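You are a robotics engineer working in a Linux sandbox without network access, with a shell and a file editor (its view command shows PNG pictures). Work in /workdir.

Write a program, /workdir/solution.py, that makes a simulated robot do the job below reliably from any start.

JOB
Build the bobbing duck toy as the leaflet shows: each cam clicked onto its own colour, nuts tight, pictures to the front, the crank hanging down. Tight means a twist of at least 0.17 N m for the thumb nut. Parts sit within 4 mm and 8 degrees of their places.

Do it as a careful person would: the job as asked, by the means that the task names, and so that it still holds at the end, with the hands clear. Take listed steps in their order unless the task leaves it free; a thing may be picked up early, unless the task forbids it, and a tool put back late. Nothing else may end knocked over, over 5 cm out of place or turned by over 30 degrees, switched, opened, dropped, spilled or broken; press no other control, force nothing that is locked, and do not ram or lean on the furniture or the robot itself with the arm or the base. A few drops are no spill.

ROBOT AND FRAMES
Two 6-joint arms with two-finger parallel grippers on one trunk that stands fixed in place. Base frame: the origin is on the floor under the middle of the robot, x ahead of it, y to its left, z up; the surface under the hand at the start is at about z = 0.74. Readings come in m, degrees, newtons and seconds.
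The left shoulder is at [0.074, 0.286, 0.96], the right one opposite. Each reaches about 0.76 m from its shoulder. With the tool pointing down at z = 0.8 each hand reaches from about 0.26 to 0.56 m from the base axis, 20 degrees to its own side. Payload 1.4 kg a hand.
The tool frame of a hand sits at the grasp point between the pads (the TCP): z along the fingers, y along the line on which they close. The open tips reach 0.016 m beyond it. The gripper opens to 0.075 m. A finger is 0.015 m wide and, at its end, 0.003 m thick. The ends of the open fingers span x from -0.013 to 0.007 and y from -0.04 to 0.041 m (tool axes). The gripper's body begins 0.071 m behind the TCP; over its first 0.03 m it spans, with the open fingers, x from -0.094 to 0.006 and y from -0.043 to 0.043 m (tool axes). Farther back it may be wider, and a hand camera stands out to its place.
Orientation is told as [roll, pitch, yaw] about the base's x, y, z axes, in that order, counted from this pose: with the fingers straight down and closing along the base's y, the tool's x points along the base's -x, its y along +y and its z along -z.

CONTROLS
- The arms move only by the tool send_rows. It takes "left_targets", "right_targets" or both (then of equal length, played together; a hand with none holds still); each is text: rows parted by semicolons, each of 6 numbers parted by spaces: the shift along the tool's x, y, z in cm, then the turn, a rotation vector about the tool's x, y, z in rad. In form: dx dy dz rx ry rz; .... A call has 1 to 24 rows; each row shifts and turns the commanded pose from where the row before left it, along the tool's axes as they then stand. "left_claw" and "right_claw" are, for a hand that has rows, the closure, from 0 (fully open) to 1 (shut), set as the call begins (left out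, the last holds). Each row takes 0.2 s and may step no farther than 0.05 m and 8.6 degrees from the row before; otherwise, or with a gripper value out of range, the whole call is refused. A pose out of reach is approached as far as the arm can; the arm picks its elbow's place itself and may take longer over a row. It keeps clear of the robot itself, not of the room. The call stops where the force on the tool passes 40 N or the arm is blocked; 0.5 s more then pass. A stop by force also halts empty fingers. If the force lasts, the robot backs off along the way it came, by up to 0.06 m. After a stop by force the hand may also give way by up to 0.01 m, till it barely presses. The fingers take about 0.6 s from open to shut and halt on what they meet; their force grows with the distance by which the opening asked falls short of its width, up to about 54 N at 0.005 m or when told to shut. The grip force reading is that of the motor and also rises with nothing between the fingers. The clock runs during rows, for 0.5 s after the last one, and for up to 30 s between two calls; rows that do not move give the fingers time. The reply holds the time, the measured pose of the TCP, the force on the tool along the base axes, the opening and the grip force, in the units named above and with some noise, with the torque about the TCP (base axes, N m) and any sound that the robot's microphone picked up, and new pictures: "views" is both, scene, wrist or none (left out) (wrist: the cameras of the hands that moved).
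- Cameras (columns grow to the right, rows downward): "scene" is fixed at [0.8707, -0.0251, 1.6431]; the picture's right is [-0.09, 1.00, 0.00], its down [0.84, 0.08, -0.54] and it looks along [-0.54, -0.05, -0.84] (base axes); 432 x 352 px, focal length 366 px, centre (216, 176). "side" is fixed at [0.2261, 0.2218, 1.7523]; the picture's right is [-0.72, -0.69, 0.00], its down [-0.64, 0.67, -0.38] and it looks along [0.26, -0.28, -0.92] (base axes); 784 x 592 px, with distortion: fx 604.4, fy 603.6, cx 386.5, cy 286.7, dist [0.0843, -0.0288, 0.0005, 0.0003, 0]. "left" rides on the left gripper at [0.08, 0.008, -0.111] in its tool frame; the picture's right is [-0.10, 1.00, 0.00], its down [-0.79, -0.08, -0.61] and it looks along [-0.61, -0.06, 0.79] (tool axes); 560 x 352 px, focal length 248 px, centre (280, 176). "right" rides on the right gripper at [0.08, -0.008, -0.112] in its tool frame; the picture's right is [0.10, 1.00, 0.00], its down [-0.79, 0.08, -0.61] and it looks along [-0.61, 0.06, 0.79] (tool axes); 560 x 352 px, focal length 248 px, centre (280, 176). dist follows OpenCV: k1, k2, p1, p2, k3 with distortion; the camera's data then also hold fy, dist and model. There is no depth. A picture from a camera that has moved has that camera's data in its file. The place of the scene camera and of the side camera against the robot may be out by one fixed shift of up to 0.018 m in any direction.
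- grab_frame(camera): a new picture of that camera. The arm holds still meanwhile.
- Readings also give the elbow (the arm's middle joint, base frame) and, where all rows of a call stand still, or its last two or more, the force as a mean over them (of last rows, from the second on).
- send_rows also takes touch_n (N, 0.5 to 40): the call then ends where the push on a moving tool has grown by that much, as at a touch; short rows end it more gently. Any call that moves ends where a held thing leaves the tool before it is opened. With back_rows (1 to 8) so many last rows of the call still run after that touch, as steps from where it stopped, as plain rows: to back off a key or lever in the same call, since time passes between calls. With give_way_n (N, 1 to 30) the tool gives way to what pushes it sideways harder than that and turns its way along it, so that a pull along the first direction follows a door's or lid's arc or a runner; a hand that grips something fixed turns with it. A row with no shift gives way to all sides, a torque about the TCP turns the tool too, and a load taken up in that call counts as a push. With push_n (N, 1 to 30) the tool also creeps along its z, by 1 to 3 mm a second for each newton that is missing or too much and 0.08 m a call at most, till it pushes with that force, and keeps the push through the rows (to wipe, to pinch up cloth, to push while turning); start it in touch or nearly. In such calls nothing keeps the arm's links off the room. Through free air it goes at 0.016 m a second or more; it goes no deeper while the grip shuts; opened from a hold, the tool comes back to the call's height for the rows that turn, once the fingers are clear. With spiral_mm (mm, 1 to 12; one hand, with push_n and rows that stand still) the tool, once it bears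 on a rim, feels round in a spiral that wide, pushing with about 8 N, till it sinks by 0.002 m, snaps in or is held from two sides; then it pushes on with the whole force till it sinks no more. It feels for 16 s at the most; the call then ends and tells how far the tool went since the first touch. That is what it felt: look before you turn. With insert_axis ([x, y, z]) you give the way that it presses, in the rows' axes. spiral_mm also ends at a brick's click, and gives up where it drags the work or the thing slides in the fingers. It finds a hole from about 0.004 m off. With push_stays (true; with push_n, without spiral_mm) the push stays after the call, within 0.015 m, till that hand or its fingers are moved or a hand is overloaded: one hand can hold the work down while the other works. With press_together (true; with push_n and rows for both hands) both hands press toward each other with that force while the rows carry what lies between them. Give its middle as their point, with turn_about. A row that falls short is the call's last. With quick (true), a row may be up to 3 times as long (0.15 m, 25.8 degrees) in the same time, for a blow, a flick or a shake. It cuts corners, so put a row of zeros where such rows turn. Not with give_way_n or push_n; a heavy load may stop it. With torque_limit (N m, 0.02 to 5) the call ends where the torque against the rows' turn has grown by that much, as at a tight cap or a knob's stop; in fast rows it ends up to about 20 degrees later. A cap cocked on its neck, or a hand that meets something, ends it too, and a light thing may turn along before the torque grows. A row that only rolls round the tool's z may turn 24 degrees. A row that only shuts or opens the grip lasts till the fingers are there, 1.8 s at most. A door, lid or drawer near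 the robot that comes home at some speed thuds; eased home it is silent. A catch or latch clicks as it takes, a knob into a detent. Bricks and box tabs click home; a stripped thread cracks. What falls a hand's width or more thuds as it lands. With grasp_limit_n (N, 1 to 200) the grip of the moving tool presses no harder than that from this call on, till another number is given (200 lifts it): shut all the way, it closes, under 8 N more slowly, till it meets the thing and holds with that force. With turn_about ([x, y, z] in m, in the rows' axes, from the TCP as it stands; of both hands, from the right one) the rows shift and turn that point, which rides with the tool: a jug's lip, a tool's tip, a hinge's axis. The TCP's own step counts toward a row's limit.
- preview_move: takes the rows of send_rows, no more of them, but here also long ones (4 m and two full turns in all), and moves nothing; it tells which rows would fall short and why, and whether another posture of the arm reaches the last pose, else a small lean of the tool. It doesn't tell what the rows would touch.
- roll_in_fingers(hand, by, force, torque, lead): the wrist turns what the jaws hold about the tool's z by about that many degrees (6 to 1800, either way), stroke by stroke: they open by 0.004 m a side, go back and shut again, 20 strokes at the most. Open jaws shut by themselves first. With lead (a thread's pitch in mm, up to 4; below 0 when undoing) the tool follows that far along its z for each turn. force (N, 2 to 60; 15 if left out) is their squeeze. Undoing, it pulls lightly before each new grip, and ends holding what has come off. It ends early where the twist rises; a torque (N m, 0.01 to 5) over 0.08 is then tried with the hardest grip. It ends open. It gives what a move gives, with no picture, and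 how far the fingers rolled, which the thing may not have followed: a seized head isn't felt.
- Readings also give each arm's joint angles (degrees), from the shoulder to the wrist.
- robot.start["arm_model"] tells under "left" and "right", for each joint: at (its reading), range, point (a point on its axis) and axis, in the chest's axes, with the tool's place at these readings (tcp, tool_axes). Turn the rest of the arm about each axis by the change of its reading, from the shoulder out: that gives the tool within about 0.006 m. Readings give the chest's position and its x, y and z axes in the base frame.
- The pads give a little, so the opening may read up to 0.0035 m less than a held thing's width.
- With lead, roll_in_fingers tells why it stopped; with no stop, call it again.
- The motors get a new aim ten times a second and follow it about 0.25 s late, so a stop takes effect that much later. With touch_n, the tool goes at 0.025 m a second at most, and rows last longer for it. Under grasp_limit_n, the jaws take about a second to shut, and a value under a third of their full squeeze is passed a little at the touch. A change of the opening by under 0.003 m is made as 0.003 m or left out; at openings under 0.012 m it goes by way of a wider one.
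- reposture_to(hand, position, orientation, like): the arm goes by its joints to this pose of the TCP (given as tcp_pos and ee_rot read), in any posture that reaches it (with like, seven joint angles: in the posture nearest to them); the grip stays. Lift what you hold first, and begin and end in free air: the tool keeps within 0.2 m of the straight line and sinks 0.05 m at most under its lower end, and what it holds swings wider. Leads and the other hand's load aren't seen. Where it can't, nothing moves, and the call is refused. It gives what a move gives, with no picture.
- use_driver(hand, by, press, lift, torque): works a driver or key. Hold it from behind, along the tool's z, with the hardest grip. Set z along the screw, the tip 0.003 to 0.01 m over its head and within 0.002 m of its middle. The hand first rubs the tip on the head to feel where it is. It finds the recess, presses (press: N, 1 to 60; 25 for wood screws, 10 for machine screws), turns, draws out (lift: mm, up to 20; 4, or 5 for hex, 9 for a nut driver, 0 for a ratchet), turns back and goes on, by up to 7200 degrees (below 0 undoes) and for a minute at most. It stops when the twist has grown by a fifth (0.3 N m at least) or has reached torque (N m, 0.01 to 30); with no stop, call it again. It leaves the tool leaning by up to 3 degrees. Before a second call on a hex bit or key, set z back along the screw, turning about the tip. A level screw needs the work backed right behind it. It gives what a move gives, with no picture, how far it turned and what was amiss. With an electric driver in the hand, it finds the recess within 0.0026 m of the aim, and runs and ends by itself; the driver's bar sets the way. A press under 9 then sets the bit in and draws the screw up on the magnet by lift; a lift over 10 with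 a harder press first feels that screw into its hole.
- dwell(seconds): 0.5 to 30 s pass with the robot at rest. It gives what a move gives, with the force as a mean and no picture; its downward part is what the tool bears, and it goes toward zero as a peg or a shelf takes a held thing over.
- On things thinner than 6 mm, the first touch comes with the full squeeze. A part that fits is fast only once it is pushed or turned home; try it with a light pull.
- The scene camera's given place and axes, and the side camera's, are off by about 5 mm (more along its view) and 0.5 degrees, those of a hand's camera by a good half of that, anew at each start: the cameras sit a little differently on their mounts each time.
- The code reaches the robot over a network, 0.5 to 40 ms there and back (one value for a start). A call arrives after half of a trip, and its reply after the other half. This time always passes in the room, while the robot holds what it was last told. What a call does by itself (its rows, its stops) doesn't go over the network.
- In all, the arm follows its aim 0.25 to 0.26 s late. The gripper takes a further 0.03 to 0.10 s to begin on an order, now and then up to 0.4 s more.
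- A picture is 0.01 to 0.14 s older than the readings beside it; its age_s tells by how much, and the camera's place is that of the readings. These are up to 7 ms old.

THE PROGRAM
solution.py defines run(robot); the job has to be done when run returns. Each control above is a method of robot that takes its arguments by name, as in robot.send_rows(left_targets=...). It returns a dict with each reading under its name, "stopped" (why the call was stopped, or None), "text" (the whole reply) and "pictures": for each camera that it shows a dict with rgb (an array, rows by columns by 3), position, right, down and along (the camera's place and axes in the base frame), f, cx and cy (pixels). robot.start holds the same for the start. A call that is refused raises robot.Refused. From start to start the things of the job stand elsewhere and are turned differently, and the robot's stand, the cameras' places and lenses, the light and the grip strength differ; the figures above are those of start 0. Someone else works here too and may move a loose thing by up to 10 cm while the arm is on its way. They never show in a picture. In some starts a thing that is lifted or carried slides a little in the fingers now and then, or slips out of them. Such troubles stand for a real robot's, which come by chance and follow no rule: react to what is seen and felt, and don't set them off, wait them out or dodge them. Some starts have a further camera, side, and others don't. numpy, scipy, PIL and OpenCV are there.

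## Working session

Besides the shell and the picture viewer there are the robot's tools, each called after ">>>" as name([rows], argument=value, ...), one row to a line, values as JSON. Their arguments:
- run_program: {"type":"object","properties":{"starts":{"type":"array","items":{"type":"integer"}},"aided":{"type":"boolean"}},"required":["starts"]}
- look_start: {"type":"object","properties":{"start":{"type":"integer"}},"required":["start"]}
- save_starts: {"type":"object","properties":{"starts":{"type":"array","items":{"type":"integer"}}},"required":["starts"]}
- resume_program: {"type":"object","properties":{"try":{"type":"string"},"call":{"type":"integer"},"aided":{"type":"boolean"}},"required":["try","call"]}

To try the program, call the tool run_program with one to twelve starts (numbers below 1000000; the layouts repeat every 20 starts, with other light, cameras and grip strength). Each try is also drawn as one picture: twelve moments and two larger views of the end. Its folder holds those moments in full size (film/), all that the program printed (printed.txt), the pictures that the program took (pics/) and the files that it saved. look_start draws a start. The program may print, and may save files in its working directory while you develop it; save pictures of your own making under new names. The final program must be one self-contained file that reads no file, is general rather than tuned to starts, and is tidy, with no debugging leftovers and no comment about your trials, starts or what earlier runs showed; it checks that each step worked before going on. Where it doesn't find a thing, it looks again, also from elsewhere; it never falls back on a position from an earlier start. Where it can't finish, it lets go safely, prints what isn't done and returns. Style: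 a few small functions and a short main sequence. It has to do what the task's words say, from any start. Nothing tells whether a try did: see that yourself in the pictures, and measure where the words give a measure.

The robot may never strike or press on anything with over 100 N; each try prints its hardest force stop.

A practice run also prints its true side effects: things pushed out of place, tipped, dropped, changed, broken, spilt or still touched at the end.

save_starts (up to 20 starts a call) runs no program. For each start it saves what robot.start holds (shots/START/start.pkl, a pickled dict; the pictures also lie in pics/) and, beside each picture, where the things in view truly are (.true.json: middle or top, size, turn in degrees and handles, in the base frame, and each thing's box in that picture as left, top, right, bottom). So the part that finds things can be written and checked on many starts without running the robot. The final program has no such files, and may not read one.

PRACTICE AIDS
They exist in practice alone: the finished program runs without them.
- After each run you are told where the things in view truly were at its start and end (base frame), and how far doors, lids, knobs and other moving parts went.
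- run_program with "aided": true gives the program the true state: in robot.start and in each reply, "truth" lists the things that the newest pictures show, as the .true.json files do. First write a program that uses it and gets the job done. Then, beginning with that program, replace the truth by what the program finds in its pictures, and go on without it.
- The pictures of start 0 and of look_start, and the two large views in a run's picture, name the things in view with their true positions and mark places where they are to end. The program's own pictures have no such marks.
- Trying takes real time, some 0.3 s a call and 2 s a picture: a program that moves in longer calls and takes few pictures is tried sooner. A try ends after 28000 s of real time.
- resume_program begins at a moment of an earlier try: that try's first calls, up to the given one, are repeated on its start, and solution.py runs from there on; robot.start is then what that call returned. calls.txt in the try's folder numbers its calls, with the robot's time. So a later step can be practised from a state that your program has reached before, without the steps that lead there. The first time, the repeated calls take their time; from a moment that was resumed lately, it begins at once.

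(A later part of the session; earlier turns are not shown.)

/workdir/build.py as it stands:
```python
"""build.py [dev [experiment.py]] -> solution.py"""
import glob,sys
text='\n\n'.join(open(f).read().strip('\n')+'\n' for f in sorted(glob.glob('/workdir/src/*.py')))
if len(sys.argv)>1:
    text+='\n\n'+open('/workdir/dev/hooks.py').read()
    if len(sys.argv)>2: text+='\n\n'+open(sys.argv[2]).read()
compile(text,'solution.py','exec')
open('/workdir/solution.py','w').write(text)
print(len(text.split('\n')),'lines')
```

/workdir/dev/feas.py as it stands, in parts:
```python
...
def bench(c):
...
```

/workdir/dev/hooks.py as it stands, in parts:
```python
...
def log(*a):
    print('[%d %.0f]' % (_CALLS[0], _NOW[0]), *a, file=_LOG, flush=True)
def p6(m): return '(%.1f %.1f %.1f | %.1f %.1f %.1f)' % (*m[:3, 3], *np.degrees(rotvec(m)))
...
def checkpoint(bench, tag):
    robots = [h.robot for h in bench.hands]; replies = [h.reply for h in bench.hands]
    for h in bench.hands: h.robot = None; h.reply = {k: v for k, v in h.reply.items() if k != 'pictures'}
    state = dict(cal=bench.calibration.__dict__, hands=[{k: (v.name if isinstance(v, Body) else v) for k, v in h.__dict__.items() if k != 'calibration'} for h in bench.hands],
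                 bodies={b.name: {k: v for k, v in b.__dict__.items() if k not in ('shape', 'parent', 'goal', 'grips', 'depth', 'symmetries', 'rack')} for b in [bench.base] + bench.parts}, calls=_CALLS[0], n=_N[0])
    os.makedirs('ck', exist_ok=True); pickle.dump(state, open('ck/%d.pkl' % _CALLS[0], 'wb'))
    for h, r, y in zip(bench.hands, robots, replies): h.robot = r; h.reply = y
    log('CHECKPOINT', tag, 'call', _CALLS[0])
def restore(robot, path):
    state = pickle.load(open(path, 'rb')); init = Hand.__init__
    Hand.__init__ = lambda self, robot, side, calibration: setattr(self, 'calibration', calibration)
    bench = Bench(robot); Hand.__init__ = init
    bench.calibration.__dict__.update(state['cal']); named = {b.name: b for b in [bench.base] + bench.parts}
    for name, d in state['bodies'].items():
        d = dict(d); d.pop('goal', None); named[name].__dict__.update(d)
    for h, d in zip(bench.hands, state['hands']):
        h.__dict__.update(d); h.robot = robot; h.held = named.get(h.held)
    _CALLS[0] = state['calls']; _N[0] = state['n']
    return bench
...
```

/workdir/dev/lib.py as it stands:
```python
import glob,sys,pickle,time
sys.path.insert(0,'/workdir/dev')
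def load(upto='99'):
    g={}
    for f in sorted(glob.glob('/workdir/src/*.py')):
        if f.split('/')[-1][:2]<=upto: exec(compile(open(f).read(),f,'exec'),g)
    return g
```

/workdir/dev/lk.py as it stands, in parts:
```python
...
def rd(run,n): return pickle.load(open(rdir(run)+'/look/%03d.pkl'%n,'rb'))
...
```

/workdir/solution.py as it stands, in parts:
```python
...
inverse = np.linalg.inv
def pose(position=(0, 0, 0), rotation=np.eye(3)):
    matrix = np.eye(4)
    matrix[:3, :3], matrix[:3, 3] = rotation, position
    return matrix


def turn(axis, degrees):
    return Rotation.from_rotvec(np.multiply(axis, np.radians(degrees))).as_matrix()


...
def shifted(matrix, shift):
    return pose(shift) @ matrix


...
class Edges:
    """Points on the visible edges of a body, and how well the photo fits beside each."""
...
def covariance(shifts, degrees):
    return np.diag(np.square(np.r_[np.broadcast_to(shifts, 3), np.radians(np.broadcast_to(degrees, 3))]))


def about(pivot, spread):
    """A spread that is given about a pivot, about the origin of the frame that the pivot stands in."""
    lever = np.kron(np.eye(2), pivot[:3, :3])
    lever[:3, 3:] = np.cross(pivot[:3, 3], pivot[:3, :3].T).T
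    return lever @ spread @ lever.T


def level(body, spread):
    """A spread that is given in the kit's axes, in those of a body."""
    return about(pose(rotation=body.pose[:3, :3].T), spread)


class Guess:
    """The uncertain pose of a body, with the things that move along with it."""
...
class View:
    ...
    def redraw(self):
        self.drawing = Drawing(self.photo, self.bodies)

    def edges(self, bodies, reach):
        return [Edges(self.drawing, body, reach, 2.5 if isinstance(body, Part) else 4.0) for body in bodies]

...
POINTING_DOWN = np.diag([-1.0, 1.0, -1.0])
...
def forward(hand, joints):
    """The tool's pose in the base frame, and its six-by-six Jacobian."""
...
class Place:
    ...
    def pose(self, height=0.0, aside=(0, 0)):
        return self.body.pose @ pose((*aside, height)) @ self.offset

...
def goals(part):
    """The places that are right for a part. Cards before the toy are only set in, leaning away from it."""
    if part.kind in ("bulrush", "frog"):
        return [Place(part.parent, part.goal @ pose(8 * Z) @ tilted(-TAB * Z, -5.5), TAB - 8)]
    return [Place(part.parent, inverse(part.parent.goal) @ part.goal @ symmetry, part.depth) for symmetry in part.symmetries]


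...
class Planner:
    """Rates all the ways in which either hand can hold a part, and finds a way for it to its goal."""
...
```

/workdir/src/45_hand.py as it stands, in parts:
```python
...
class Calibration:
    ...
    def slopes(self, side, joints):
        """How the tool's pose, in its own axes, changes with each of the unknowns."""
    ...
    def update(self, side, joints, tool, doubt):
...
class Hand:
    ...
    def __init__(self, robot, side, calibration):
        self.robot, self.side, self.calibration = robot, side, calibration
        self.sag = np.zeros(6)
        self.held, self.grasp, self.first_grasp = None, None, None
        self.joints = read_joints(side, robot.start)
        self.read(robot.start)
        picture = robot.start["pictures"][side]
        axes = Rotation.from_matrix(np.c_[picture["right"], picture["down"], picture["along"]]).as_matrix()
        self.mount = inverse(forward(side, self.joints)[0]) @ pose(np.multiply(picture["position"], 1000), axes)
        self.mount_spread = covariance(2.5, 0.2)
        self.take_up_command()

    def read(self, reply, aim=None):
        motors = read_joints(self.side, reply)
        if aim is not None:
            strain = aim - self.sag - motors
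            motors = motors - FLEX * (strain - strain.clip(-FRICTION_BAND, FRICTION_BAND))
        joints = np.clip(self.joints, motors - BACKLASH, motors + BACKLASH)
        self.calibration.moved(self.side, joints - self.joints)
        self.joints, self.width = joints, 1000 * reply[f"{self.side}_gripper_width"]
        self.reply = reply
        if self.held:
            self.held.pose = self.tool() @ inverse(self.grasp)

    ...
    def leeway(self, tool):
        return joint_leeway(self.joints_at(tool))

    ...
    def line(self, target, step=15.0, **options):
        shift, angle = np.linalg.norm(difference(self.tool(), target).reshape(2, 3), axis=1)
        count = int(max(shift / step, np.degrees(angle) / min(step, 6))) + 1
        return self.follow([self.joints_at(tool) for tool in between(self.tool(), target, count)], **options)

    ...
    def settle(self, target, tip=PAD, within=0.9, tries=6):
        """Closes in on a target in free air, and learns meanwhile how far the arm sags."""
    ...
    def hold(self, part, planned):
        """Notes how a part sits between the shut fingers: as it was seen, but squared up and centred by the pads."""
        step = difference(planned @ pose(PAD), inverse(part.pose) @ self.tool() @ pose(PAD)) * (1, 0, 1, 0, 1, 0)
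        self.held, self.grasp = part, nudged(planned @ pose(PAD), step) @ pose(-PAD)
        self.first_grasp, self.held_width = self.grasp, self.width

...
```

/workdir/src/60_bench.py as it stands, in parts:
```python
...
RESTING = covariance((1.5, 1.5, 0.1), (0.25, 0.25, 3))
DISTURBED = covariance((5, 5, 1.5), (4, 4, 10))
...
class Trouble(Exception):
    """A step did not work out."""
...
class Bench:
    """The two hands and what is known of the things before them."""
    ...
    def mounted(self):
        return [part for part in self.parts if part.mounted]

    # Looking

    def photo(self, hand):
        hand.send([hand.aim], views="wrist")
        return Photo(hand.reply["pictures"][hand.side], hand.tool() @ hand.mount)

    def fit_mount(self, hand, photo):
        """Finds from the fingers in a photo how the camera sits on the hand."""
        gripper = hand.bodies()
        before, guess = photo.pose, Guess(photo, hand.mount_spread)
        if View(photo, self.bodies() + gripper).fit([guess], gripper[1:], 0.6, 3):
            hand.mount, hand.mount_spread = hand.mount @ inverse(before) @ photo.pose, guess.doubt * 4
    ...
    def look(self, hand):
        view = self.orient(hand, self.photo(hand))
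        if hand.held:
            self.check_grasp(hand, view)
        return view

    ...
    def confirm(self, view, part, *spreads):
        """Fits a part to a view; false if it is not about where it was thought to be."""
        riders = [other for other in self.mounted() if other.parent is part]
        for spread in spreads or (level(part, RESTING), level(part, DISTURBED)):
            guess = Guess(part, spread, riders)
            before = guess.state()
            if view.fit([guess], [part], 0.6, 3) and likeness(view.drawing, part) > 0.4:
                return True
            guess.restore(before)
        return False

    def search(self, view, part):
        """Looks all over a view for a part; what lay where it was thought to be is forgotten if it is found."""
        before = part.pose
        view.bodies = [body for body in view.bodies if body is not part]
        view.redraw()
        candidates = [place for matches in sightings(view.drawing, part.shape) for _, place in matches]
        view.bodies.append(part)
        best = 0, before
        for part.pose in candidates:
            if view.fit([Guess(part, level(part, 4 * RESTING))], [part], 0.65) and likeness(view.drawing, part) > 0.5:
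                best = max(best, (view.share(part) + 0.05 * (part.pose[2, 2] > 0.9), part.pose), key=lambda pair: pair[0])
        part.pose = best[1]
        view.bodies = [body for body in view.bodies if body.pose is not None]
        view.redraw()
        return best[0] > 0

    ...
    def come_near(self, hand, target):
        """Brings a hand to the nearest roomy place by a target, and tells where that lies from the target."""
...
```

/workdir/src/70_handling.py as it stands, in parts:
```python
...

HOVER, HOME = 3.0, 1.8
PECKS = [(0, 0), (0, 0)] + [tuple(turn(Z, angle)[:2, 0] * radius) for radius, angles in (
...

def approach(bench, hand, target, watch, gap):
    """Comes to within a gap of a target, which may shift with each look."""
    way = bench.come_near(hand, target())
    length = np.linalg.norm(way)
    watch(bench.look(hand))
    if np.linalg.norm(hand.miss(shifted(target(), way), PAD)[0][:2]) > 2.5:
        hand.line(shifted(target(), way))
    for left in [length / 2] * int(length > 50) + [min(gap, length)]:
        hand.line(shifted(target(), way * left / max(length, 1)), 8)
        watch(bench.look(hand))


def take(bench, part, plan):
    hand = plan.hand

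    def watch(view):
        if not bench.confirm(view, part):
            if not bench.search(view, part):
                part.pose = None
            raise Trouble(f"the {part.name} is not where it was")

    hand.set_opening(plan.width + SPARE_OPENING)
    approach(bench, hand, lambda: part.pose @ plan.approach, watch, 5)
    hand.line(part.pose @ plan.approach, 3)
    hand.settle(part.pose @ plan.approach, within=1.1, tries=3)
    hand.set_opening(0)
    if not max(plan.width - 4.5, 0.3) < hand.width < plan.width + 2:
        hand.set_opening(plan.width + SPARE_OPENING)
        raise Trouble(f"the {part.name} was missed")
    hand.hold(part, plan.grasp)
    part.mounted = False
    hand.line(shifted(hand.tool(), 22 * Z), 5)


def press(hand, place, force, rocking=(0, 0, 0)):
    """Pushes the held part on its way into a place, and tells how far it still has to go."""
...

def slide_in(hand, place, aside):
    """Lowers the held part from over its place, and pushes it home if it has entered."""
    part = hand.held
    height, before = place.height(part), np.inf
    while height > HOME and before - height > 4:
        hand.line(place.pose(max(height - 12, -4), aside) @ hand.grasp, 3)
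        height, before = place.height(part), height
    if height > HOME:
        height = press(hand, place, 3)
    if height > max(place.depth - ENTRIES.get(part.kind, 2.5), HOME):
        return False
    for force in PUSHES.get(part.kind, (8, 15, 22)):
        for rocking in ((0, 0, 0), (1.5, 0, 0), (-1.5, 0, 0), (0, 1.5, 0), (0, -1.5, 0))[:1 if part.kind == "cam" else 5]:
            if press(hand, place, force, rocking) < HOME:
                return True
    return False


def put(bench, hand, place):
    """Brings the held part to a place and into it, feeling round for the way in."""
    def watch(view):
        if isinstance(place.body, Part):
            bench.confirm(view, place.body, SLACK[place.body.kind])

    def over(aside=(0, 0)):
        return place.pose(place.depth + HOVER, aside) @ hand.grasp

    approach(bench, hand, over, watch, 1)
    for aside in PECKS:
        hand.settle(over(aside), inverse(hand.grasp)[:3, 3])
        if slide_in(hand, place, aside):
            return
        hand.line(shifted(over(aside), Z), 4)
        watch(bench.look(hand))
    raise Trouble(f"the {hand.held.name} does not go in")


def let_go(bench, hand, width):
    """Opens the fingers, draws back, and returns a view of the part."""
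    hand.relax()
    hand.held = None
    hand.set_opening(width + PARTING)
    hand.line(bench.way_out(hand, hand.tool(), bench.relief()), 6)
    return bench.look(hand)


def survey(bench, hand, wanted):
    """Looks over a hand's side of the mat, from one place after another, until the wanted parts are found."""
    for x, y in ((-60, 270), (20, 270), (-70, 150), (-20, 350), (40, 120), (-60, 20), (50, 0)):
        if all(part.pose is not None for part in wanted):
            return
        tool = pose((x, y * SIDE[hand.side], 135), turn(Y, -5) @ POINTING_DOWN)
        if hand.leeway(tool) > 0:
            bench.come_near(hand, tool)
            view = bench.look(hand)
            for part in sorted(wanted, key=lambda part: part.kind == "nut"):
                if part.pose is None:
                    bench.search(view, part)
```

View /workdir/tmp/a.png

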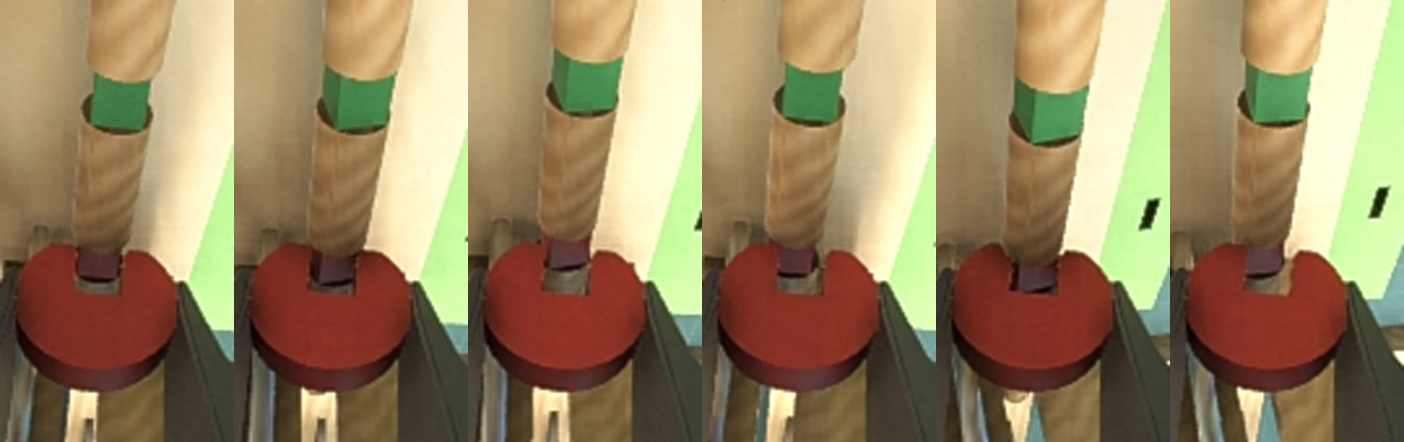

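```bash
cd /workdir; python3 - <<'E'
p='src/60_bench.py'; s=open(p).read()
s=s.replace('''        return [part for part in self.parts if part.mounted]
''','''        return [part for part in self.parts if part.mounted]

    def riders(self, body):
        return [rider for part in self.mounted() if part.parent is body for rider in (part, *self.riders(part))]

    def move(self, body, place):
        change = place @ inverse(body.pose)
        for mover in (body, *self.riders(body)):
            mover.pose = change @ mover.pose

    def turn_shaft(self, shaft, degrees):
        self.move(shaft, pose(shaft.pose[:3, 3], self.base.pose[:3, :3] @ turn(Y, degrees)))
''')
s=s.replace('''        riders = [other for other in self.mounted() if other.parent is part]
        for spread in spreads or (level(part, RESTING), level(part, DISTURBED)):
            guess = Guess(part, spread, riders)
''','''        for spread in spreads or (level(part, RESTING), level(part, DISTURBED)):
            guess = Guess(part, spread, self.riders(part))
''')
s=s.replace('''    def search(self, view, part):''','''    def find_turn(self, view, shaft):
        """Finds how far the shaft has turned in its bearings, by the edges that turn with it."""
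        angles, scores = np.arange(-42, 43, 3), []
        for angle in angles:
            self.turn_shaft(shaft, angle)
            view.redraw()
            sets = [Edges(view.drawing, body, 1, 1.5) for body in (shaft, *self.riders(shaft))]
            response = np.concatenate([edges.response[np.abs(edges.slopes(shaft.pose)[:, 4]) > 3, 2] for edges in sets])
            scores.append((response / (response + 15) - 0.3).sum() - abs(angle) / 20)
        weights = np.exp((scores - np.max(scores)) / 1.5) * (np.abs(angles - angles[np.argmax(scores)]) < 7)
        angle = np.average(angles, weights=weights)
        self.turn_shaft(shaft, angle)
        return angle

    def search(self, view, part):''')
open(p,'w').write(s)

p='src/45_hand.py'; s=open(p).read()
s=s.replace('''        self.held, self.grasp, self.first_grasp = None, None, None
''','''        self.held, self.grasp, self.first_grasp, self.heard = None, None, None, ""
''')
s=s.replace('''        self.reply = reply
''','''        self.reply = reply
        self.heard += "".join(line for line in reply["text"].splitlines() if line.startswith("heard"))
''')
open(p,'w').write(s)

p='src/70_handling.py'; s=open(p).read()
a=s.index('HOVER, HOME'); b=s.index('def approach')
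s=s[:a]+'''HOVER, HOME = 2.5, 1.8
PECKS = [turn(Z, angle)[:2, 0] * radius for radius, angles in (
    (0, (0, 0, 0)), (0.8, (90, 270, 0, 180)), (0, (0, 0)), (1.5, (45, 225, 135, 315)), (2.2, (90, 270, 0, 180))) for angle in angles]
SLACK = {"shaft": covariance((0.4, 0.8, 0.1), (0.05, 1, 0.2)), "deck": covariance((0.5, 0.5, 0.1), (0.05, 0.2, 0.3)),
         "rod": about(pose(28 * Z), covariance((0.3, 0.3, 0.3), (2, 2, 3)))}
ENTRIES = {"shaft": 8, "cam": 6.5}
PUSHES = {"cam": (3, 6), "nut": (4,), "deck": (4, 8), "shaft": (4, 8), "rod": (4, 8)}


'''+s[b:]
a=s.index('def slide_in'); b=s.index('def let_go')
s=s[:a]+'''def slide_in(hand, place, aside):
    """Lowers the held part from over its place, and pushes it home if it has entered."""
    part = hand.held
    entered = max(place.depth - ENTRIES.get(part.kind, 2.5), HOME)
    hand.line(place.pose(entered - 3, aside) @ hand.grasp, 3)
    if place.height(part) > entered and press(hand, place, 2) > entered:
        return False
    height, before = place.height(part), np.inf
    while height > HOME and before - height > 4:
        hand.line(place.pose(max(height - 14, -3), aside) @ hand.grasp, 3)
        height, before = place.height(part), height
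    for force in PUSHES.get(part.kind, (8, 15, 22)):
        for rocking in ((0, 0, 0), (0, 1.5, 0), (0, -1.5, 0), (1.5, 0, 0), (-1.5, 0, 0)):
            if press(hand, place, force, rocking) < HOME:
                return True
    return False


def put(bench, hand, place):
    """Brings the held part to a place and into it, feeling round for the way in."""
    def watch(view):
        if hand.held.kind == "cam" and place.depth:
            bench.find_turn(view, place.body)
        if isinstance(place.body, Part):
            bench.confirm(view, place.body, SLACK[place.body.kind])

    def over(aside=(0, 0)):
        return place.pose(place.depth + HOVER, aside) @ hand.grasp

    approach(bench, hand, over, watch, 1)
    for peck in PECKS:
        aside = peck * ((0.3, 0.7) if hand.held.kind == "cam" else 1)
        hand.settle(over(aside), inverse(hand.grasp)[:3, 3])
        if slide_in(hand, place, aside):
            return
        hand.line(place.pose(place.depth + HOVER + 1.5, aside) @ hand.grasp, 4)
        watch(bench.look(hand))
    raise Trouble(f"the {hand.held.name} does not go in")


def snap_on(bench, hand, place):
    """Turns the crank down by the held cam, and presses the cam until it clicks."""
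    bench.turn_shaft(place.body, 0)
    hand.line(place.pose(min(place.height(hand.held), 0)) @ hand.grasp, 3)
    for force in (14, 19, 24, 29, 34):
        if "snap" not in hand.heard:
            press(hand, place, force)
    if "snap" not in hand.heard:
        raise Trouble(f"the {hand.held.name} did not click")


'''+s[b:]
s=s.replace('''    hand.hold(part, plan.grasp)
''','''    hand.hold(part, plan.grasp)
    hand.heard = ""
''')
s=s.replace("((-60, 270), (20, 270), (-70, 150),","((-100, 270), (-10, 270), (-100, 170), (-100, 340),")
open(p,'w').write(s)
p='dev/hooks.py'; s=open(p).read()
s=s.replace("h.__dict__.update(d); h.robot = robot;","h.heard = ''; h.__dict__.update(d); h.robot = robot;")
s+='''_find_turn = Bench.find_turn
def _logged_find_turn(self, view, shaft):
    a = _find_turn(self, view, shaft); log('   turn %.1f' % a); return a
Bench.find_turn = _logged_find_turn
'''
open(p,'w').write(s)
E
cat > exp/e10.py <<'E'
def do(b,p):
    if not any(h.held is p for h in b.hands):
        plan=Planner(b,p).plan(); take(b,p,plan); checkpoint(b,'held '+p.name); hand,place,width=plan.hand,plan.place,plan.width
    else:
        hand=[h for h in b.hands if h.held is p][0]; width=hand.width+1
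        place=max(goals(p),key=lambda pl: hand.leeway(pl.pose()@hand.grasp))
    put(b,hand,place)
    if p.kind=='cam': snap_on(b,hand,place); p.pose=place.pose()
    v=let_go(b,hand,width); p.mounted=True
    if p.kind=='cam': p.pose=place.pose(); b.find_turn(v,p.parent)
    b.confirm(v,p,SLACK.get(p.kind,covariance((.5,.5,1),(2,2,1)))); log('DONE',p.name,p6(inverse(place.pose())@p.pose)); checkpoint(b,'done '+p.name)
def experiment(robot):
    b=restore(robot,'/workdir/runs/025_start0/ck/107.pkl'); L,R=b.hands
    part(b,'red cam').depth=13.4
    for p in b.parts[3:7]: do(b,p)
    survey(b,R,b.parts); checkpoint(b,'nuts')
    for x,y,z in ((-135,-225,45),(-135,-305,30)):
        for tool in (pose((x,y,z),POINTING_DOWN),pose((x+10,y,z),turn(Y,25)@POINTING_DOWN),pose((x+10,y,z),turn(Z,90)@turn(Y,30)@POINTING_DOWN)):
            if R.leeway(tool)>0:
                try: b.come_near(R,tool); b.look(R)
                except Trouble as t: log(t)
E
python3 build.py dev exp/e10.py && python3 -c "import runpy; runpy.run_path('solution.py')"
```

```text
1783 lines
```

>>> resume_program(try="025_start0", call=107)

```text
start 0: the program ran to its end; ended at 451 s after 171 calls; force stops 0; side effects: none; picture: runs/028_start0/film.png
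truly, at the start (base frame, m): side cheek middle [0.534, 0.26, 0.792], turned -90.0 degrees; side cheek middle [0.534, 0.16, 0.792], turned -90.0 degrees; crankshaft middle [0.529, -0.061, 0.778], turned -90.0 degrees; pond deck middle [0.274, -0.06, 0.757], turned -90.0 degrees; push rod middle [0.534, -0.27, 0.789], turned -90.0 degrees; rod duck middle [0.374, -0.259, 0.765], turned -90.0 degrees; push rod middle [0.534, -0.33, 0.789], turned -90.0 degrees; rod duck middle [0.368, -0.314, 0.765], turned 160.0 degrees; push rod middle [0.534, -0.39, 0.789], turned -90.0 degrees; rod duck middle [0.374, -0.403, 0.765], turned -90.0 degrees; teal wave crest middle [0.399, 0.23, 0.767], turned -90.0 degrees; blue wave crest middle [0.464, 0.23, 0.772], turned -90.0 degrees; bulrush middle [0.329, 0.275, 0.793], turned -90.0 degrees; bulrush middle [0.329, 0.145, 0.793], turned -90.0 degrees; card frog middle [0.329, 0.21, 0.774], turned -90.0 degrees; red cam middle [0.459, -0.395, 0.765], turned -90.0 degrees
truly, at the end (base frame, m): side cheek middle [0.429, 0.043, 0.795], turned 179.0 degrees; side cheek middle [0.422, -0.158, 0.795], turned 178.0 degrees; crankshaft middle [0.425, -0.074, 0.792], turned -92.0 degrees; pond deck middle [0.425, -0.058, 0.845], turned -91.0 degrees; push rod middle [0.534, -0.27, 0.789], turned -90.0 degrees; rod duck middle [0.374, -0.259, 0.765], turned -90.0 degrees; push rod middle [0.534, -0.33, 0.789], turned -90.0 degrees; rod duck middle [0.368, -0.314, 0.765], turned 160.0 degrees; push rod middle [0.534, -0.39, 0.789], turned -90.0 degrees; rod duck middle [0.374, -0.403, 0.765], turned -90.0 degrees; teal wave crest middle [0.399, 0.23, 0.767], turned -90.0 degrees; blue wave crest middle [0.464, 0.23, 0.772],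 turned -90.0 degrees; bulrush middle [0.329, 0.275, 0.793], turned -90.0 degrees; bulrush middle [0.329, 0.145, 0.793], turned -90.0 degrees; card frog middle [0.329, 0.21, 0.774], turned -90.0 degrees; red cam middle [0.427, -0.014, 0.811], turned -91.0 degrees
```

```bash
cd /workdir; cut -c1-200 runs/028_start0/log.txt | grep -v "fit .* ok"
```

```text
[109 198] LOOK 27 r (-1.4 -3.1 -2.8 | -1.2 -0.0 -0.0) 0.99/396 0.97/116 0.99/187 base(0.2 0.6 0.0 | 0.0 0.0 -0.1) 
[109 198]    turn -2.8
[112 202] LOOK 28 r (0.3 -0.5 0.2 | -0.1 -0.0 -0.1) 1.00/401 0.96/108 1.00/209  
[112 202]    turn 0.5
[115 206] slide_in [0. 0.] from (-0.6 -0.4 16.4 | -0.0 0.1 -0.1)
[118 210]    press 3 ((0, 0, 0),) (1.3 0.8 0.3 | 0.1 -0.1 -0.1) -> (1.3 0.7 0.3 | 0.1 -0.1 -0.1) [-1.9, -0.5, 2.6]
[118 210] slide_in -> True (1.3 0.7 0.3 | 0.1 -0.1 -0.1)
[120 212]    press 14 () (0.9 1.3 0.9 | 0.5 -0.1 0.0) -> (1.2 1.4 0.1 | 0.6 -0.3 0.2) [-1.9, -1.5, 13.2]
[121 213] SOUND ['heard: snap']
[121 213]    press 19 () (1.2 1.4 0.1 | 0.6 -0.3 0.2) -> (1.1 0.9 -0.9 | 0.3 -0.0 0.0) [0.7, 1.4, 19.0]
[125 218] LOOK 29 r (-0.3 0.0 -0.2 | -0.1 0.0 -0.1) 0.99/372 0.99/135 0.99/209  
[125 218]    turn 7.7
[125 218] DONE red cam (0.1 -0.1 0.1 | -0.4 -0.4 0.2)
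[125 218] CHECKPOINT done red cam call 125
[125 218] take green cam right w44 lean 0 leeway 18
[128 225] LOOK 30 r (1.7 1.6 1.1 | 0.7 -0.4 -0.2) 0.95/700 0.99/100 0.80/61  
[131 228] LOOK 31 r (0.1 -0.0 -0.1 | 0.1 -0.0 -0.0) 0.95/642 1.00/122 0.83/41  
[137 235] take -> width 42.6/42.6 grasp off (-0.5 0.0 -0.4 | 0.0 -0.0 0.0)
[137 235] CHECKPOINT held green cam call 137
[139 240] LOOK 32 r (-0.1 -0.2 -2.0 | -0.5 -0.2 0.1) 0.98/409 0.71/73 0.99/212  
[139 240]    fit green cam NO 0.59/78 (0.0 0.0 0.0 | 0.0 0.0 0.0) s0
[139 240]    turn 7.1
[141 243] LOOK 33 r (-0.5 -0.1 -0.2 | -0.1 -0.0 0.0) 0.99/418 0.84/43 0.95/241  
[141 243]    turn -0.4
[144 246] slide_in [0. 0.] from (0.6 0.5 19.9 | -0.0 -0.0 -0.2)
[146 249]    press 2 () (-0.3 0.0 12.3 | -0.0 0.1 0.0) -> (-0.3 0.1 12.2 | -0.0 0.1 0.0) [2.1, 3.3, 5.8]
[146 249] slide_in -> False (-0.3 0.1 12.2 | -0.0 0.1 0.0)
[148 251] LOOK 34 r (-0.4 -0.8 -0.2 | -0.1 0.1 -0.1) 1.00/402 0.89/44 0.95/243  
[148 251]    turn -41.9
[152 256] slide_in [0. 0.] from (-0.0 0.3 19.9 | 0.1 -0.0 -0.1)
[154 259]    press 2 () (0.7 0.8 14.4 | -0.2 -0.0 0.3) -> (1.1 1.1 13.9 | -0.2 -0.2 0.3) [-6.0, -1.8, 5.3]
[154 259] slide_in -> False (1.1 1.1 13.9 | -0.2 -0.2 0.3)
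[156 261] LOOK 35 r (1.9 -0.2 -1.3 | -0.5 0.2 0.5) 0.96/332 0.65/37 0.99/288 base(2.6 0.3 0.0 | -0.0 -0.0 0.0) 
[156 261]    turn -21.2
[157 264] slide_in [0. 0.] from (0.2 -0.3 18.8 | -0.0 -0.4 0.0)
[159 266]    press 2 () (0.1 0.6 12.3 | 0.1 -0.3 -0.2) -> (-0.1 0.5 12.4 | 0.1 -0.3 -0.2) [-2.2, -1.8, 5.4]
[159 266] slide_in -> False (-0.1 0.5 12.4 | 0.1 -0.3 -0.2)
[161 268] LOOK 36 r (-1.3 -0.1 0.6 | 0.0 0.1 -0.2) 0.99/423 0.55/55 1.00/218  
[161 268]    turn -31.6
[163 271] slide_in [0.  0.6] from (-0.3 -0.0 19.1 | -0.1 -0.1 -0.3)
[165 274]    press 2 () (-1.0 1.6 13.6 | -0.3 0.1 0.1) -> (-1.0 1.6 13.4 | -0.4 0.2 0.1) [-5.1, -2.2, 4.7]
[165 274] slide_in -> False (-1.0 1.6 13.4 | -0.4 0.2 0.1)
[167 276] LOOK 37 r (0.4 -0.1 -0.1 | -0.0 -0.0 0.0) 0.97/410 0.63/43 0.95/237 base(0.6 0.1 0.0 | -0.0 -0.0 -0.0) 
[167 276]    turn -31.2
[168 278] slide_in [-0.  -0.6] from (0.8 -0.0 20.1 | 0.1 -0.3 -0.1)
[170 281]    press 2 () (1.4 0.9 16.7 | 0.1 -0.2 -0.1) -> (1.3 0.9 16.6 | 0.1 -0.2 -0.1) [-5.4, -3.3, 4.0]
[170 281] slide_in -> False (1.3 0.9 16.6 | 0.1 -0.2 -0.1)
[172 282] LOOK 38 r (0.2 0.1 -0.0 | -0.0 -0.0 0.0) 0.98/401 0.67/45 0.96/224  
[172 282]    turn -39.0
[175 286] slide_in [0.2 0. ] from (-0.2 0.1 19.7 | 0.0 0.0 0.0)
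[177 289]    press 2 () (-0.6 0.4 13.1 | -0.3 0.2 0.4) -> (1.2 0.2 9.8 | -0.6 -0.2 0.5) [-1.8, -0.2, 1.6]
[180 293]    press 3 ((0, 0, 0),) (7.1 1.8 4.1 | -0.0 -1.1 -0.2) -> (7.2 2.0 3.9 | -0.1 -1.1 -0.0) [-4.7, -0.3, 2.8]
[181 294]    press 3 ((0, 1.5, 0),) (7.2 2.0 3.9 | -0.1 -1.1 -0.0) -> (7.7 1.8 3.7 | -0.1 -0.0 0.1) [-2.8, -1.4, 3.0]
[182 296]    press 3 ((0, -1.5, 0),) (7.7 1.8 3.7 | -0.1 -0.0 0.1) -> (8.6 1.6 2.5 | 0.1 -1.0 -0.3) [-2.7, -2.8, 3.1]
[183 297]    press 3 ((1.5, 0, 0),) (8.6 1.6 2.5 | 0.1 -1.0 -0.3) -> (8.1 2.9 -1.0 | 1.6 -1.2 -0.5) [0.3, 1.4, -0.1]
[183 297] slide_in -> True (8.1 2.9 -1.0 | 1.6 -1.2 -0.5)
[185 301] SOUND ['heard: snap']
[185 301]    press 14 () (9.9 2.5 4.9 | 0.8 -2.3 -0.1) -> (11.2 3.8 -2.5 | 1.0 -2.4 -0.1) [2.1, 0.9, 12.4]
[189 306] LOOK 39 r (-1.0 0.6 0.8 | -0.0 -0.1 -0.3) 0.99/408 0.67/49 1.00/242 base(12.7 1.5 0.3 | 0.0 0.0 -1.5) 
[189 306]    turn -12.3
[189 306] DONE green cam (-1.0 0.4 1.2 | -0.1 2.4 -1.8)
[189 306] CHECKPOINT done green cam call 189
[189 306] take blue cam right w38 lean 0 leeway 19
[192 314] LOOK 40 r (1.8 1.2 2.2 | 0.6 -0.5 0.0) 0.94/769 1.00/110 0.88/43 base(0.1 -0.9 -0.0 | 0.0 0.0 0.0) 
[195 318] LOOK 41 r (0.0 0.5 -0.1 | 0.1 -0.0 0.0) 0.96/736 1.00/126 0.79/19  
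[198 322] take -> width 36.5/36.5 grasp off (-0.2 0.0 -1.6 | 0.0 -0.0 0.0)
[198 322] CHECKPOINT held blue cam call 198
[200 326] LOOK 42 r (-0.7 -1.7 -1.1 | -0.7 0.0 -0.0) 0.95/415 0.85/61 0.93/248 base(-0.2 0.7 0.0 | 0.0 0.0 -0.1) 
[200 326]    turn -11.1
[203 331] LOOK 43 r (0.4 -0.7 -0.1 | -0.1 -0.0 -0.1) 0.97/402 0.91/65 0.93/232  
[203 331]    turn -0.4
[204 333] slide_in [0. 0.] from (0.2 -0.4 29.4 | 0.2 -0.1 0.0)
[206 336]    press 2 () (0.9 0.2 21.9 | 0.3 -0.3 -0.4) -> (0.9 0.1 21.8 | 0.3 -0.3 -0.4) [-0.9, 0.1, 5.5]
[206 336] slide_in -> False (0.9 0.1 21.8 | 0.3 -0.3 -0.4)
[208 338] LOOK 44 r (-0.2 0.2 -0.4 | -0.0 -0.0 -0.1) 0.97/403 0.96/72 0.91/208  
[208 338]    turn -28.5
[210 341] slide_in [0. 0.] from (-0.1 0.3 27.2 | 0.2 -0.0 -0.1)
[212 344]    press 2 () (0.1 0.7 21.4 | -0.1 0.1 -0.0) -> (0.5 0.8 21.2 | -0.1 -0.0 -0.1) [-4.1, -0.6, 5.9]
[212 344] slide_in -> False (0.5 0.8 21.2 | -0.1 -0.0 -0.1)
[214 346] LOOK 45 r (0.5 -0.2 -0.2 | -0.2 0.1 0.3) 0.94/335 0.86/51 0.97/268  
[214 346]    turn -29.8
[215 348] slide_in [0. 0.] from (0.7 0.7 28.6 | 0.2 0.0 0.2)
[217 351]    press 2 () (0.7 0.7 20.9 | 0.1 -0.2 -0.1) -> (0.6 0.6 20.7 | 0.1 -0.1 -0.1) [-5.2, -1.8, 5.7]
[217 351] slide_in -> False (0.6 0.6 20.7 | 0.1 -0.1 -0.1)
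[219 353] LOOK 46 r (0.1 -0.2 -0.0 | -0.1 -0.0 0.0) 0.94/337 0.83/48 0.96/286  
[219 353]    turn -26.8
[220 355] slide_in [0.  0.6] from (0.8 0.6 29.2 | -0.0 -0.1 -0.1)
[222 358]    press 2 () (0.3 0.7 21.0 | -0.2 -0.1 -0.1) -> (0.3 0.6 20.9 | -0.2 -0.2 -0.1) [-3.6, -1.4, 5.3]
[222 358] slide_in -> False (0.3 0.6 20.9 | -0.2 -0.2 -0.1)
[224 360] LOOK 47 r (-0.2 -0.0 -0.1 | 0.0 0.1 0.0) 0.94/352 0.89/53 0.96/247  
[224 360]    turn -28.2
[225 362] slide_in [-0.  -0.6] from (0.4 -0.4 28.7 | -0.1 0.1 -0.2)
[229 368]    press 3 ((0, 0, 0),) (-1.0 -0.5 -1.5 | -0.1 0.2 -0.0) -> (-0.3 0.1 -1.6 | 0.0 -0.0 -0.2) [0.2, 1.8, 1.2]
[229 368] slide_in -> True (-0.3 0.1 -1.6 | 0.0 -0.0 -0.2)
[231 372] SOUND ['heard: snap']
[231 372]    press 14 () (-1.0 -1.0 -1.2 | -0.2 -0.0 -0.1) -> (-0.8 -0.3 -3.2 | -0.1 0.0 -0.2) [3.6, 3.6, 13.0]
[235 376] LOOK 48 r (-0.3 0.6 0.4 | 0.0 -0.1 -0.3) 0.96/389 0.96/70 0.92/240  
[235 376]    turn 1.9
[235 376] DONE blue cam (-0.2 -0.3 -0.8 | 0.4 0.2 -0.3)
[235 376] CHECKPOINT done blue cam call 235
[235 376] take pond deck right w58 lean 0 leeway 23
[238 383] LOOK 49 r (0.2 -0.8 -1.3 | -0.4 -0.1 0.0) 0.91/252 0.50/28 0.98/261 base(-0.6 -0.0 -0.0 | -0.0 -0.0 0.0) 
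[240 386] LOOK 50 r (0.7 -0.3 0.1 | -0.0 -0.1 -0.0) 0.94/219 1.00/17 1.00/268  
[244 391] take -> width 57.4/57.4 grasp off (0.4 0.0 -0.4 | 0.0 0.1 0.0)
[244 391] CHECKPOINT held pond deck call 244
[246 395] LOOK 51 r (-1.2 1.3 1.2 | 0.3 0.1 -0.1) 0.99/570 0.93/43 0.00/0  
[249 398] LOOK 52 r (-0.8 0.9 0.2 | 0.0 0.0 0.2) 0.99/570 0.72/46 0.00/0  
[255 403] slide_in [0. 0.] from (-0.8 -1.0 16.8 | -0.3 0.5 -0.1)
[258 406]    press 4 ((0, 0, 0),) (0.2 -0.1 -0.2 | -0.2 0.2 0.0) -> (0.2 -0.1 -0.5 | -0.1 0.1 -0.0) [-1.5, -0.4, 3.3]
[258 406] slide_in -> True (0.2 -0.1 -0.5 | -0.1 0.1 -0.0)
[262 411] LOOK 53 r (0.2 -0.4 -0.3 | -0.1 0.0 -0.1) 0.99/607 0.78/63 0.96/97 base(0.7 0.7 0.0 | -0.0 0.0 -0.1) 
[262 411] DONE pond deck (-0.2 -1.3 -0.1 | -0.2 0.1 -0.0)
[262 411] CHECKPOINT done pond deck call 262
[265 418] LOOK 54 r (2.4 0.3 2.6 | 0.9 -0.5 0.1) 0.94/775 0.90/71 1.00/209 base(-0.7 -1.2 -0.0 | -0.0 -0.0 0.1) 
[265 418]    search left nut (-135.1 -305.1 -0.0 | -0.1 -0.2 0.1) 1.4s
[265 418]    search right nut (-135.2 -224.9 -0.0 | 0.1 -0.2 20.7) 1.1s
[265 418] CHECKPOINT nuts call 265
[267 424] LOOK 55 r (0.7 -1.2 -0.0 | -0.0 -0.2 0.0) 0.93/1077 1.00/1 0.99/179 base(-0.2 -0.6 -0.0 | -0.0 0.0 0.0) 
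[269 428] LOOK 56 r (1.2 0.2 -1.2 | -0.1 -0.3 -0.0) 0.99/884 0.00/0 1.00/132  
[271 434] LOOK 57 r (-0.9 -2.2 0.2 | -0.6 -0.2 -0.1) 0.98/667 0.00/0 0.96/52  
[273 440] LOOK 58 r (1.7 3.2 1.2 | 0.8 -0.2 0.2) 0.91/890 0.83/12 1.00/123 base(-0.7 -0.3 -0.0 | 0.0 -0.0 0.0) 
[275 444] LOOK 59 r (1.1 -0.5 -1.0 | -0.0 -0.2 0.0) 0.98/682 0.00/0 1.00/86  
[278 451] LOOK 60 r (-0.9 -1.7 1.0 | -0.6 -0.1 0.1) 0.99/672 0.00/0 0.00/0  
[278 451] END real 410 cpu 32
```

```bash
cd /workdir; python3 - <<'E'
import sys; sys.path.insert(0,'dev')
from lk import *
for n in (28,33,43):
    d=rd(28,n); j=d['joints']; T,J=forward('right',j)
    rate=np.linalg.solve(J,[0,0,-15,0,0,0]); print(np.degrees(rate),'wrist lag 0.09s ->',-J[:3,3:]@rate[3:]*0.09)
E
cat > exp/e11.py <<'E'
def experiment(robot):
    b=restore(robot,'/workdir/runs/025_start0/ck/107.pkl'); L,R=b.hands; h=R; p=h.held; shaft=p.parent
    place=max(goals(p),key=lambda pl: h.leeway(pl.pose()@h.grasp))
    def crank(v):
        a=b.find_turn(v,shaft); b.confirm(v,shaft,SLACK['shaft']); return a
    def at(height,tilt,bias): return shaft.pose@pose(rotation=turn(Y,tilt))@pose((bias,0,height))@place.offset
    def rel(tilt): return p6(pose(rotation=turn(Y,-tilt))@inverse(shaft.pose)@p.pose@inverse(place.offset)@pose((0,0,0)))
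    def rel(tilt): return p6(inverse(at(0,tilt,0))@p.pose)
    def hei(tilt): return (pose(rotation=turn(Y,-tilt))@inverse(shaft.pose)@p.pose)[2,3]
    approach(b,h,lambda: at(17,0,0)@h.grasp,crank,1)
    tip=inverse(h.grasp)[:3,3]; a=0
    for size,bias in ((0,0),(10,1.3))*13:
        s=1 if a<=0 else -1; tilt=s*size; x=-s*bias
        h.line(at(17,tilt,x)@h.grasp,4); h.settle(at(16.5,tilt,x)@h.grasp,tip); f=rel(tilt)
        h.line(at(4,tilt,x)@h.grasp,0.7); z=hei(tilt)
        log('TRIAL','IN ' if z<7 else 'OUT','shaft %.0f tilt'%a,tilt,'bias',x,'from',f,'to',rel(tilt),h.reply['right_ft_force'])
        if z<7:
            h.line(at(1,0,0)@h.grasp,1); log('   deeper',rel(0))
            b.turn_shaft(shaft,0); h.line(at(2,0,0)@h.grasp,2)
        h.line(shifted(h.tool(),p.pose[:3,2]*(18-hei(0))),2); a=crank(b.look(h))
E
python3 build.py dev exp/e11.py && python3 -c "import runpy; runpy.run_path('solution.py')"
```

```text
[ 0.    1.23  1.6  -2.82  0.   -0.  ] wrist lag 0.09s -> [-0.84 -0.67 -0.14]
[-0.    0.83  1.94 -2.78  0.    0.  ] wrist lag 0.09s -> [-0.83 -0.63  0.21]
[ 0.    1.36  1.51 -2.86 -0.    0.  ] wrist lag 0.09s -> [-0.84 -0.64 -0.04]
1782 lines
```

>>> resume_program(try="025_start0", call=107)

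```text
start 0: the program ran to its end; ended at 710 s after 269 calls; force stops 0; side effects: cam red is still touched; picture: runs/029_start0/film.png
truly, at the start (base frame, m): side cheek middle [0.534, 0.26, 0.792], turned -90.0 degrees; side cheek middle [0.534, 0.16, 0.792], turned -90.0 degrees; crankshaft middle [0.529, -0.061, 0.778], turned -90.0 degrees; pond deck middle [0.274, -0.06, 0.757], turned -90.0 degrees; push rod middle [0.534, -0.27, 0.789], turned -90.0 degrees; rod duck middle [0.374, -0.259, 0.765], turned -90.0 degrees; push rod middle [0.534, -0.33, 0.789], turned -90.0 degrees; rod duck middle [0.368, -0.314, 0.765], turned 160.0 degrees; push rod middle [0.534, -0.39, 0.789], turned -90.0 degrees; rod duck middle [0.374, -0.403, 0.765], turned -90.0 degrees; teal wave crest middle [0.399, 0.23, 0.767], turned -90.0 degrees; blue wave crest middle [0.464, 0.23, 0.772], turned -90.0 degrees; bulrush middle [0.329, 0.275, 0.793], turned -90.0 degrees; bulrush middle [0.329, 0.145, 0.793], turned -90.0 degrees; card frog middle [0.329, 0.21, 0.774], turned -90.0 degrees; red cam middle [0.459, -0.395, 0.765], turned -90.0 degrees
truly, at the end (base frame, m): side cheek middle [0.27, 0.07, 0.796], turned -88.0 degrees; side cheek middle [0.375, -0.101, 0.795], turned -151.0 degrees; crankshaft middle [0.333, -0.028, 0.79], turned -56.0 degrees; pond deck middle [0.246, -0.071, 0.757], turned -67.0 degrees; push rod middle [0.534, -0.27, 0.789], turned -90.0 degrees; rod duck middle [0.374, -0.259, 0.765], turned -90.0 degrees; push rod middle [0.534, -0.33, 0.789], turned -90.0 degrees; rod duck middle [0.368, -0.314, 0.765], turned 160.0 degrees; push rod middle [0.534, -0.39, 0.789], turned -90.0 degrees; rod duck middle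 [0.374, -0.403, 0.765], turned -90.0 degrees; teal wave crest middle [0.399, 0.23, 0.767], turned -90.0 degrees; blue wave crest middle [0.464, 0.23, 0.772], turned -90.0 degrees; bulrush middle [0.329, 0.275, 0.793], turned -90.0 degrees; bulrush middle [0.329, 0.145, 0.793], turned -90.0 degrees; card frog middle [0.329, 0.21, 0.774], turned -90.0 degrees; red cam middle [0.339, 0.023, 0.842], turned -63.0 degrees
```

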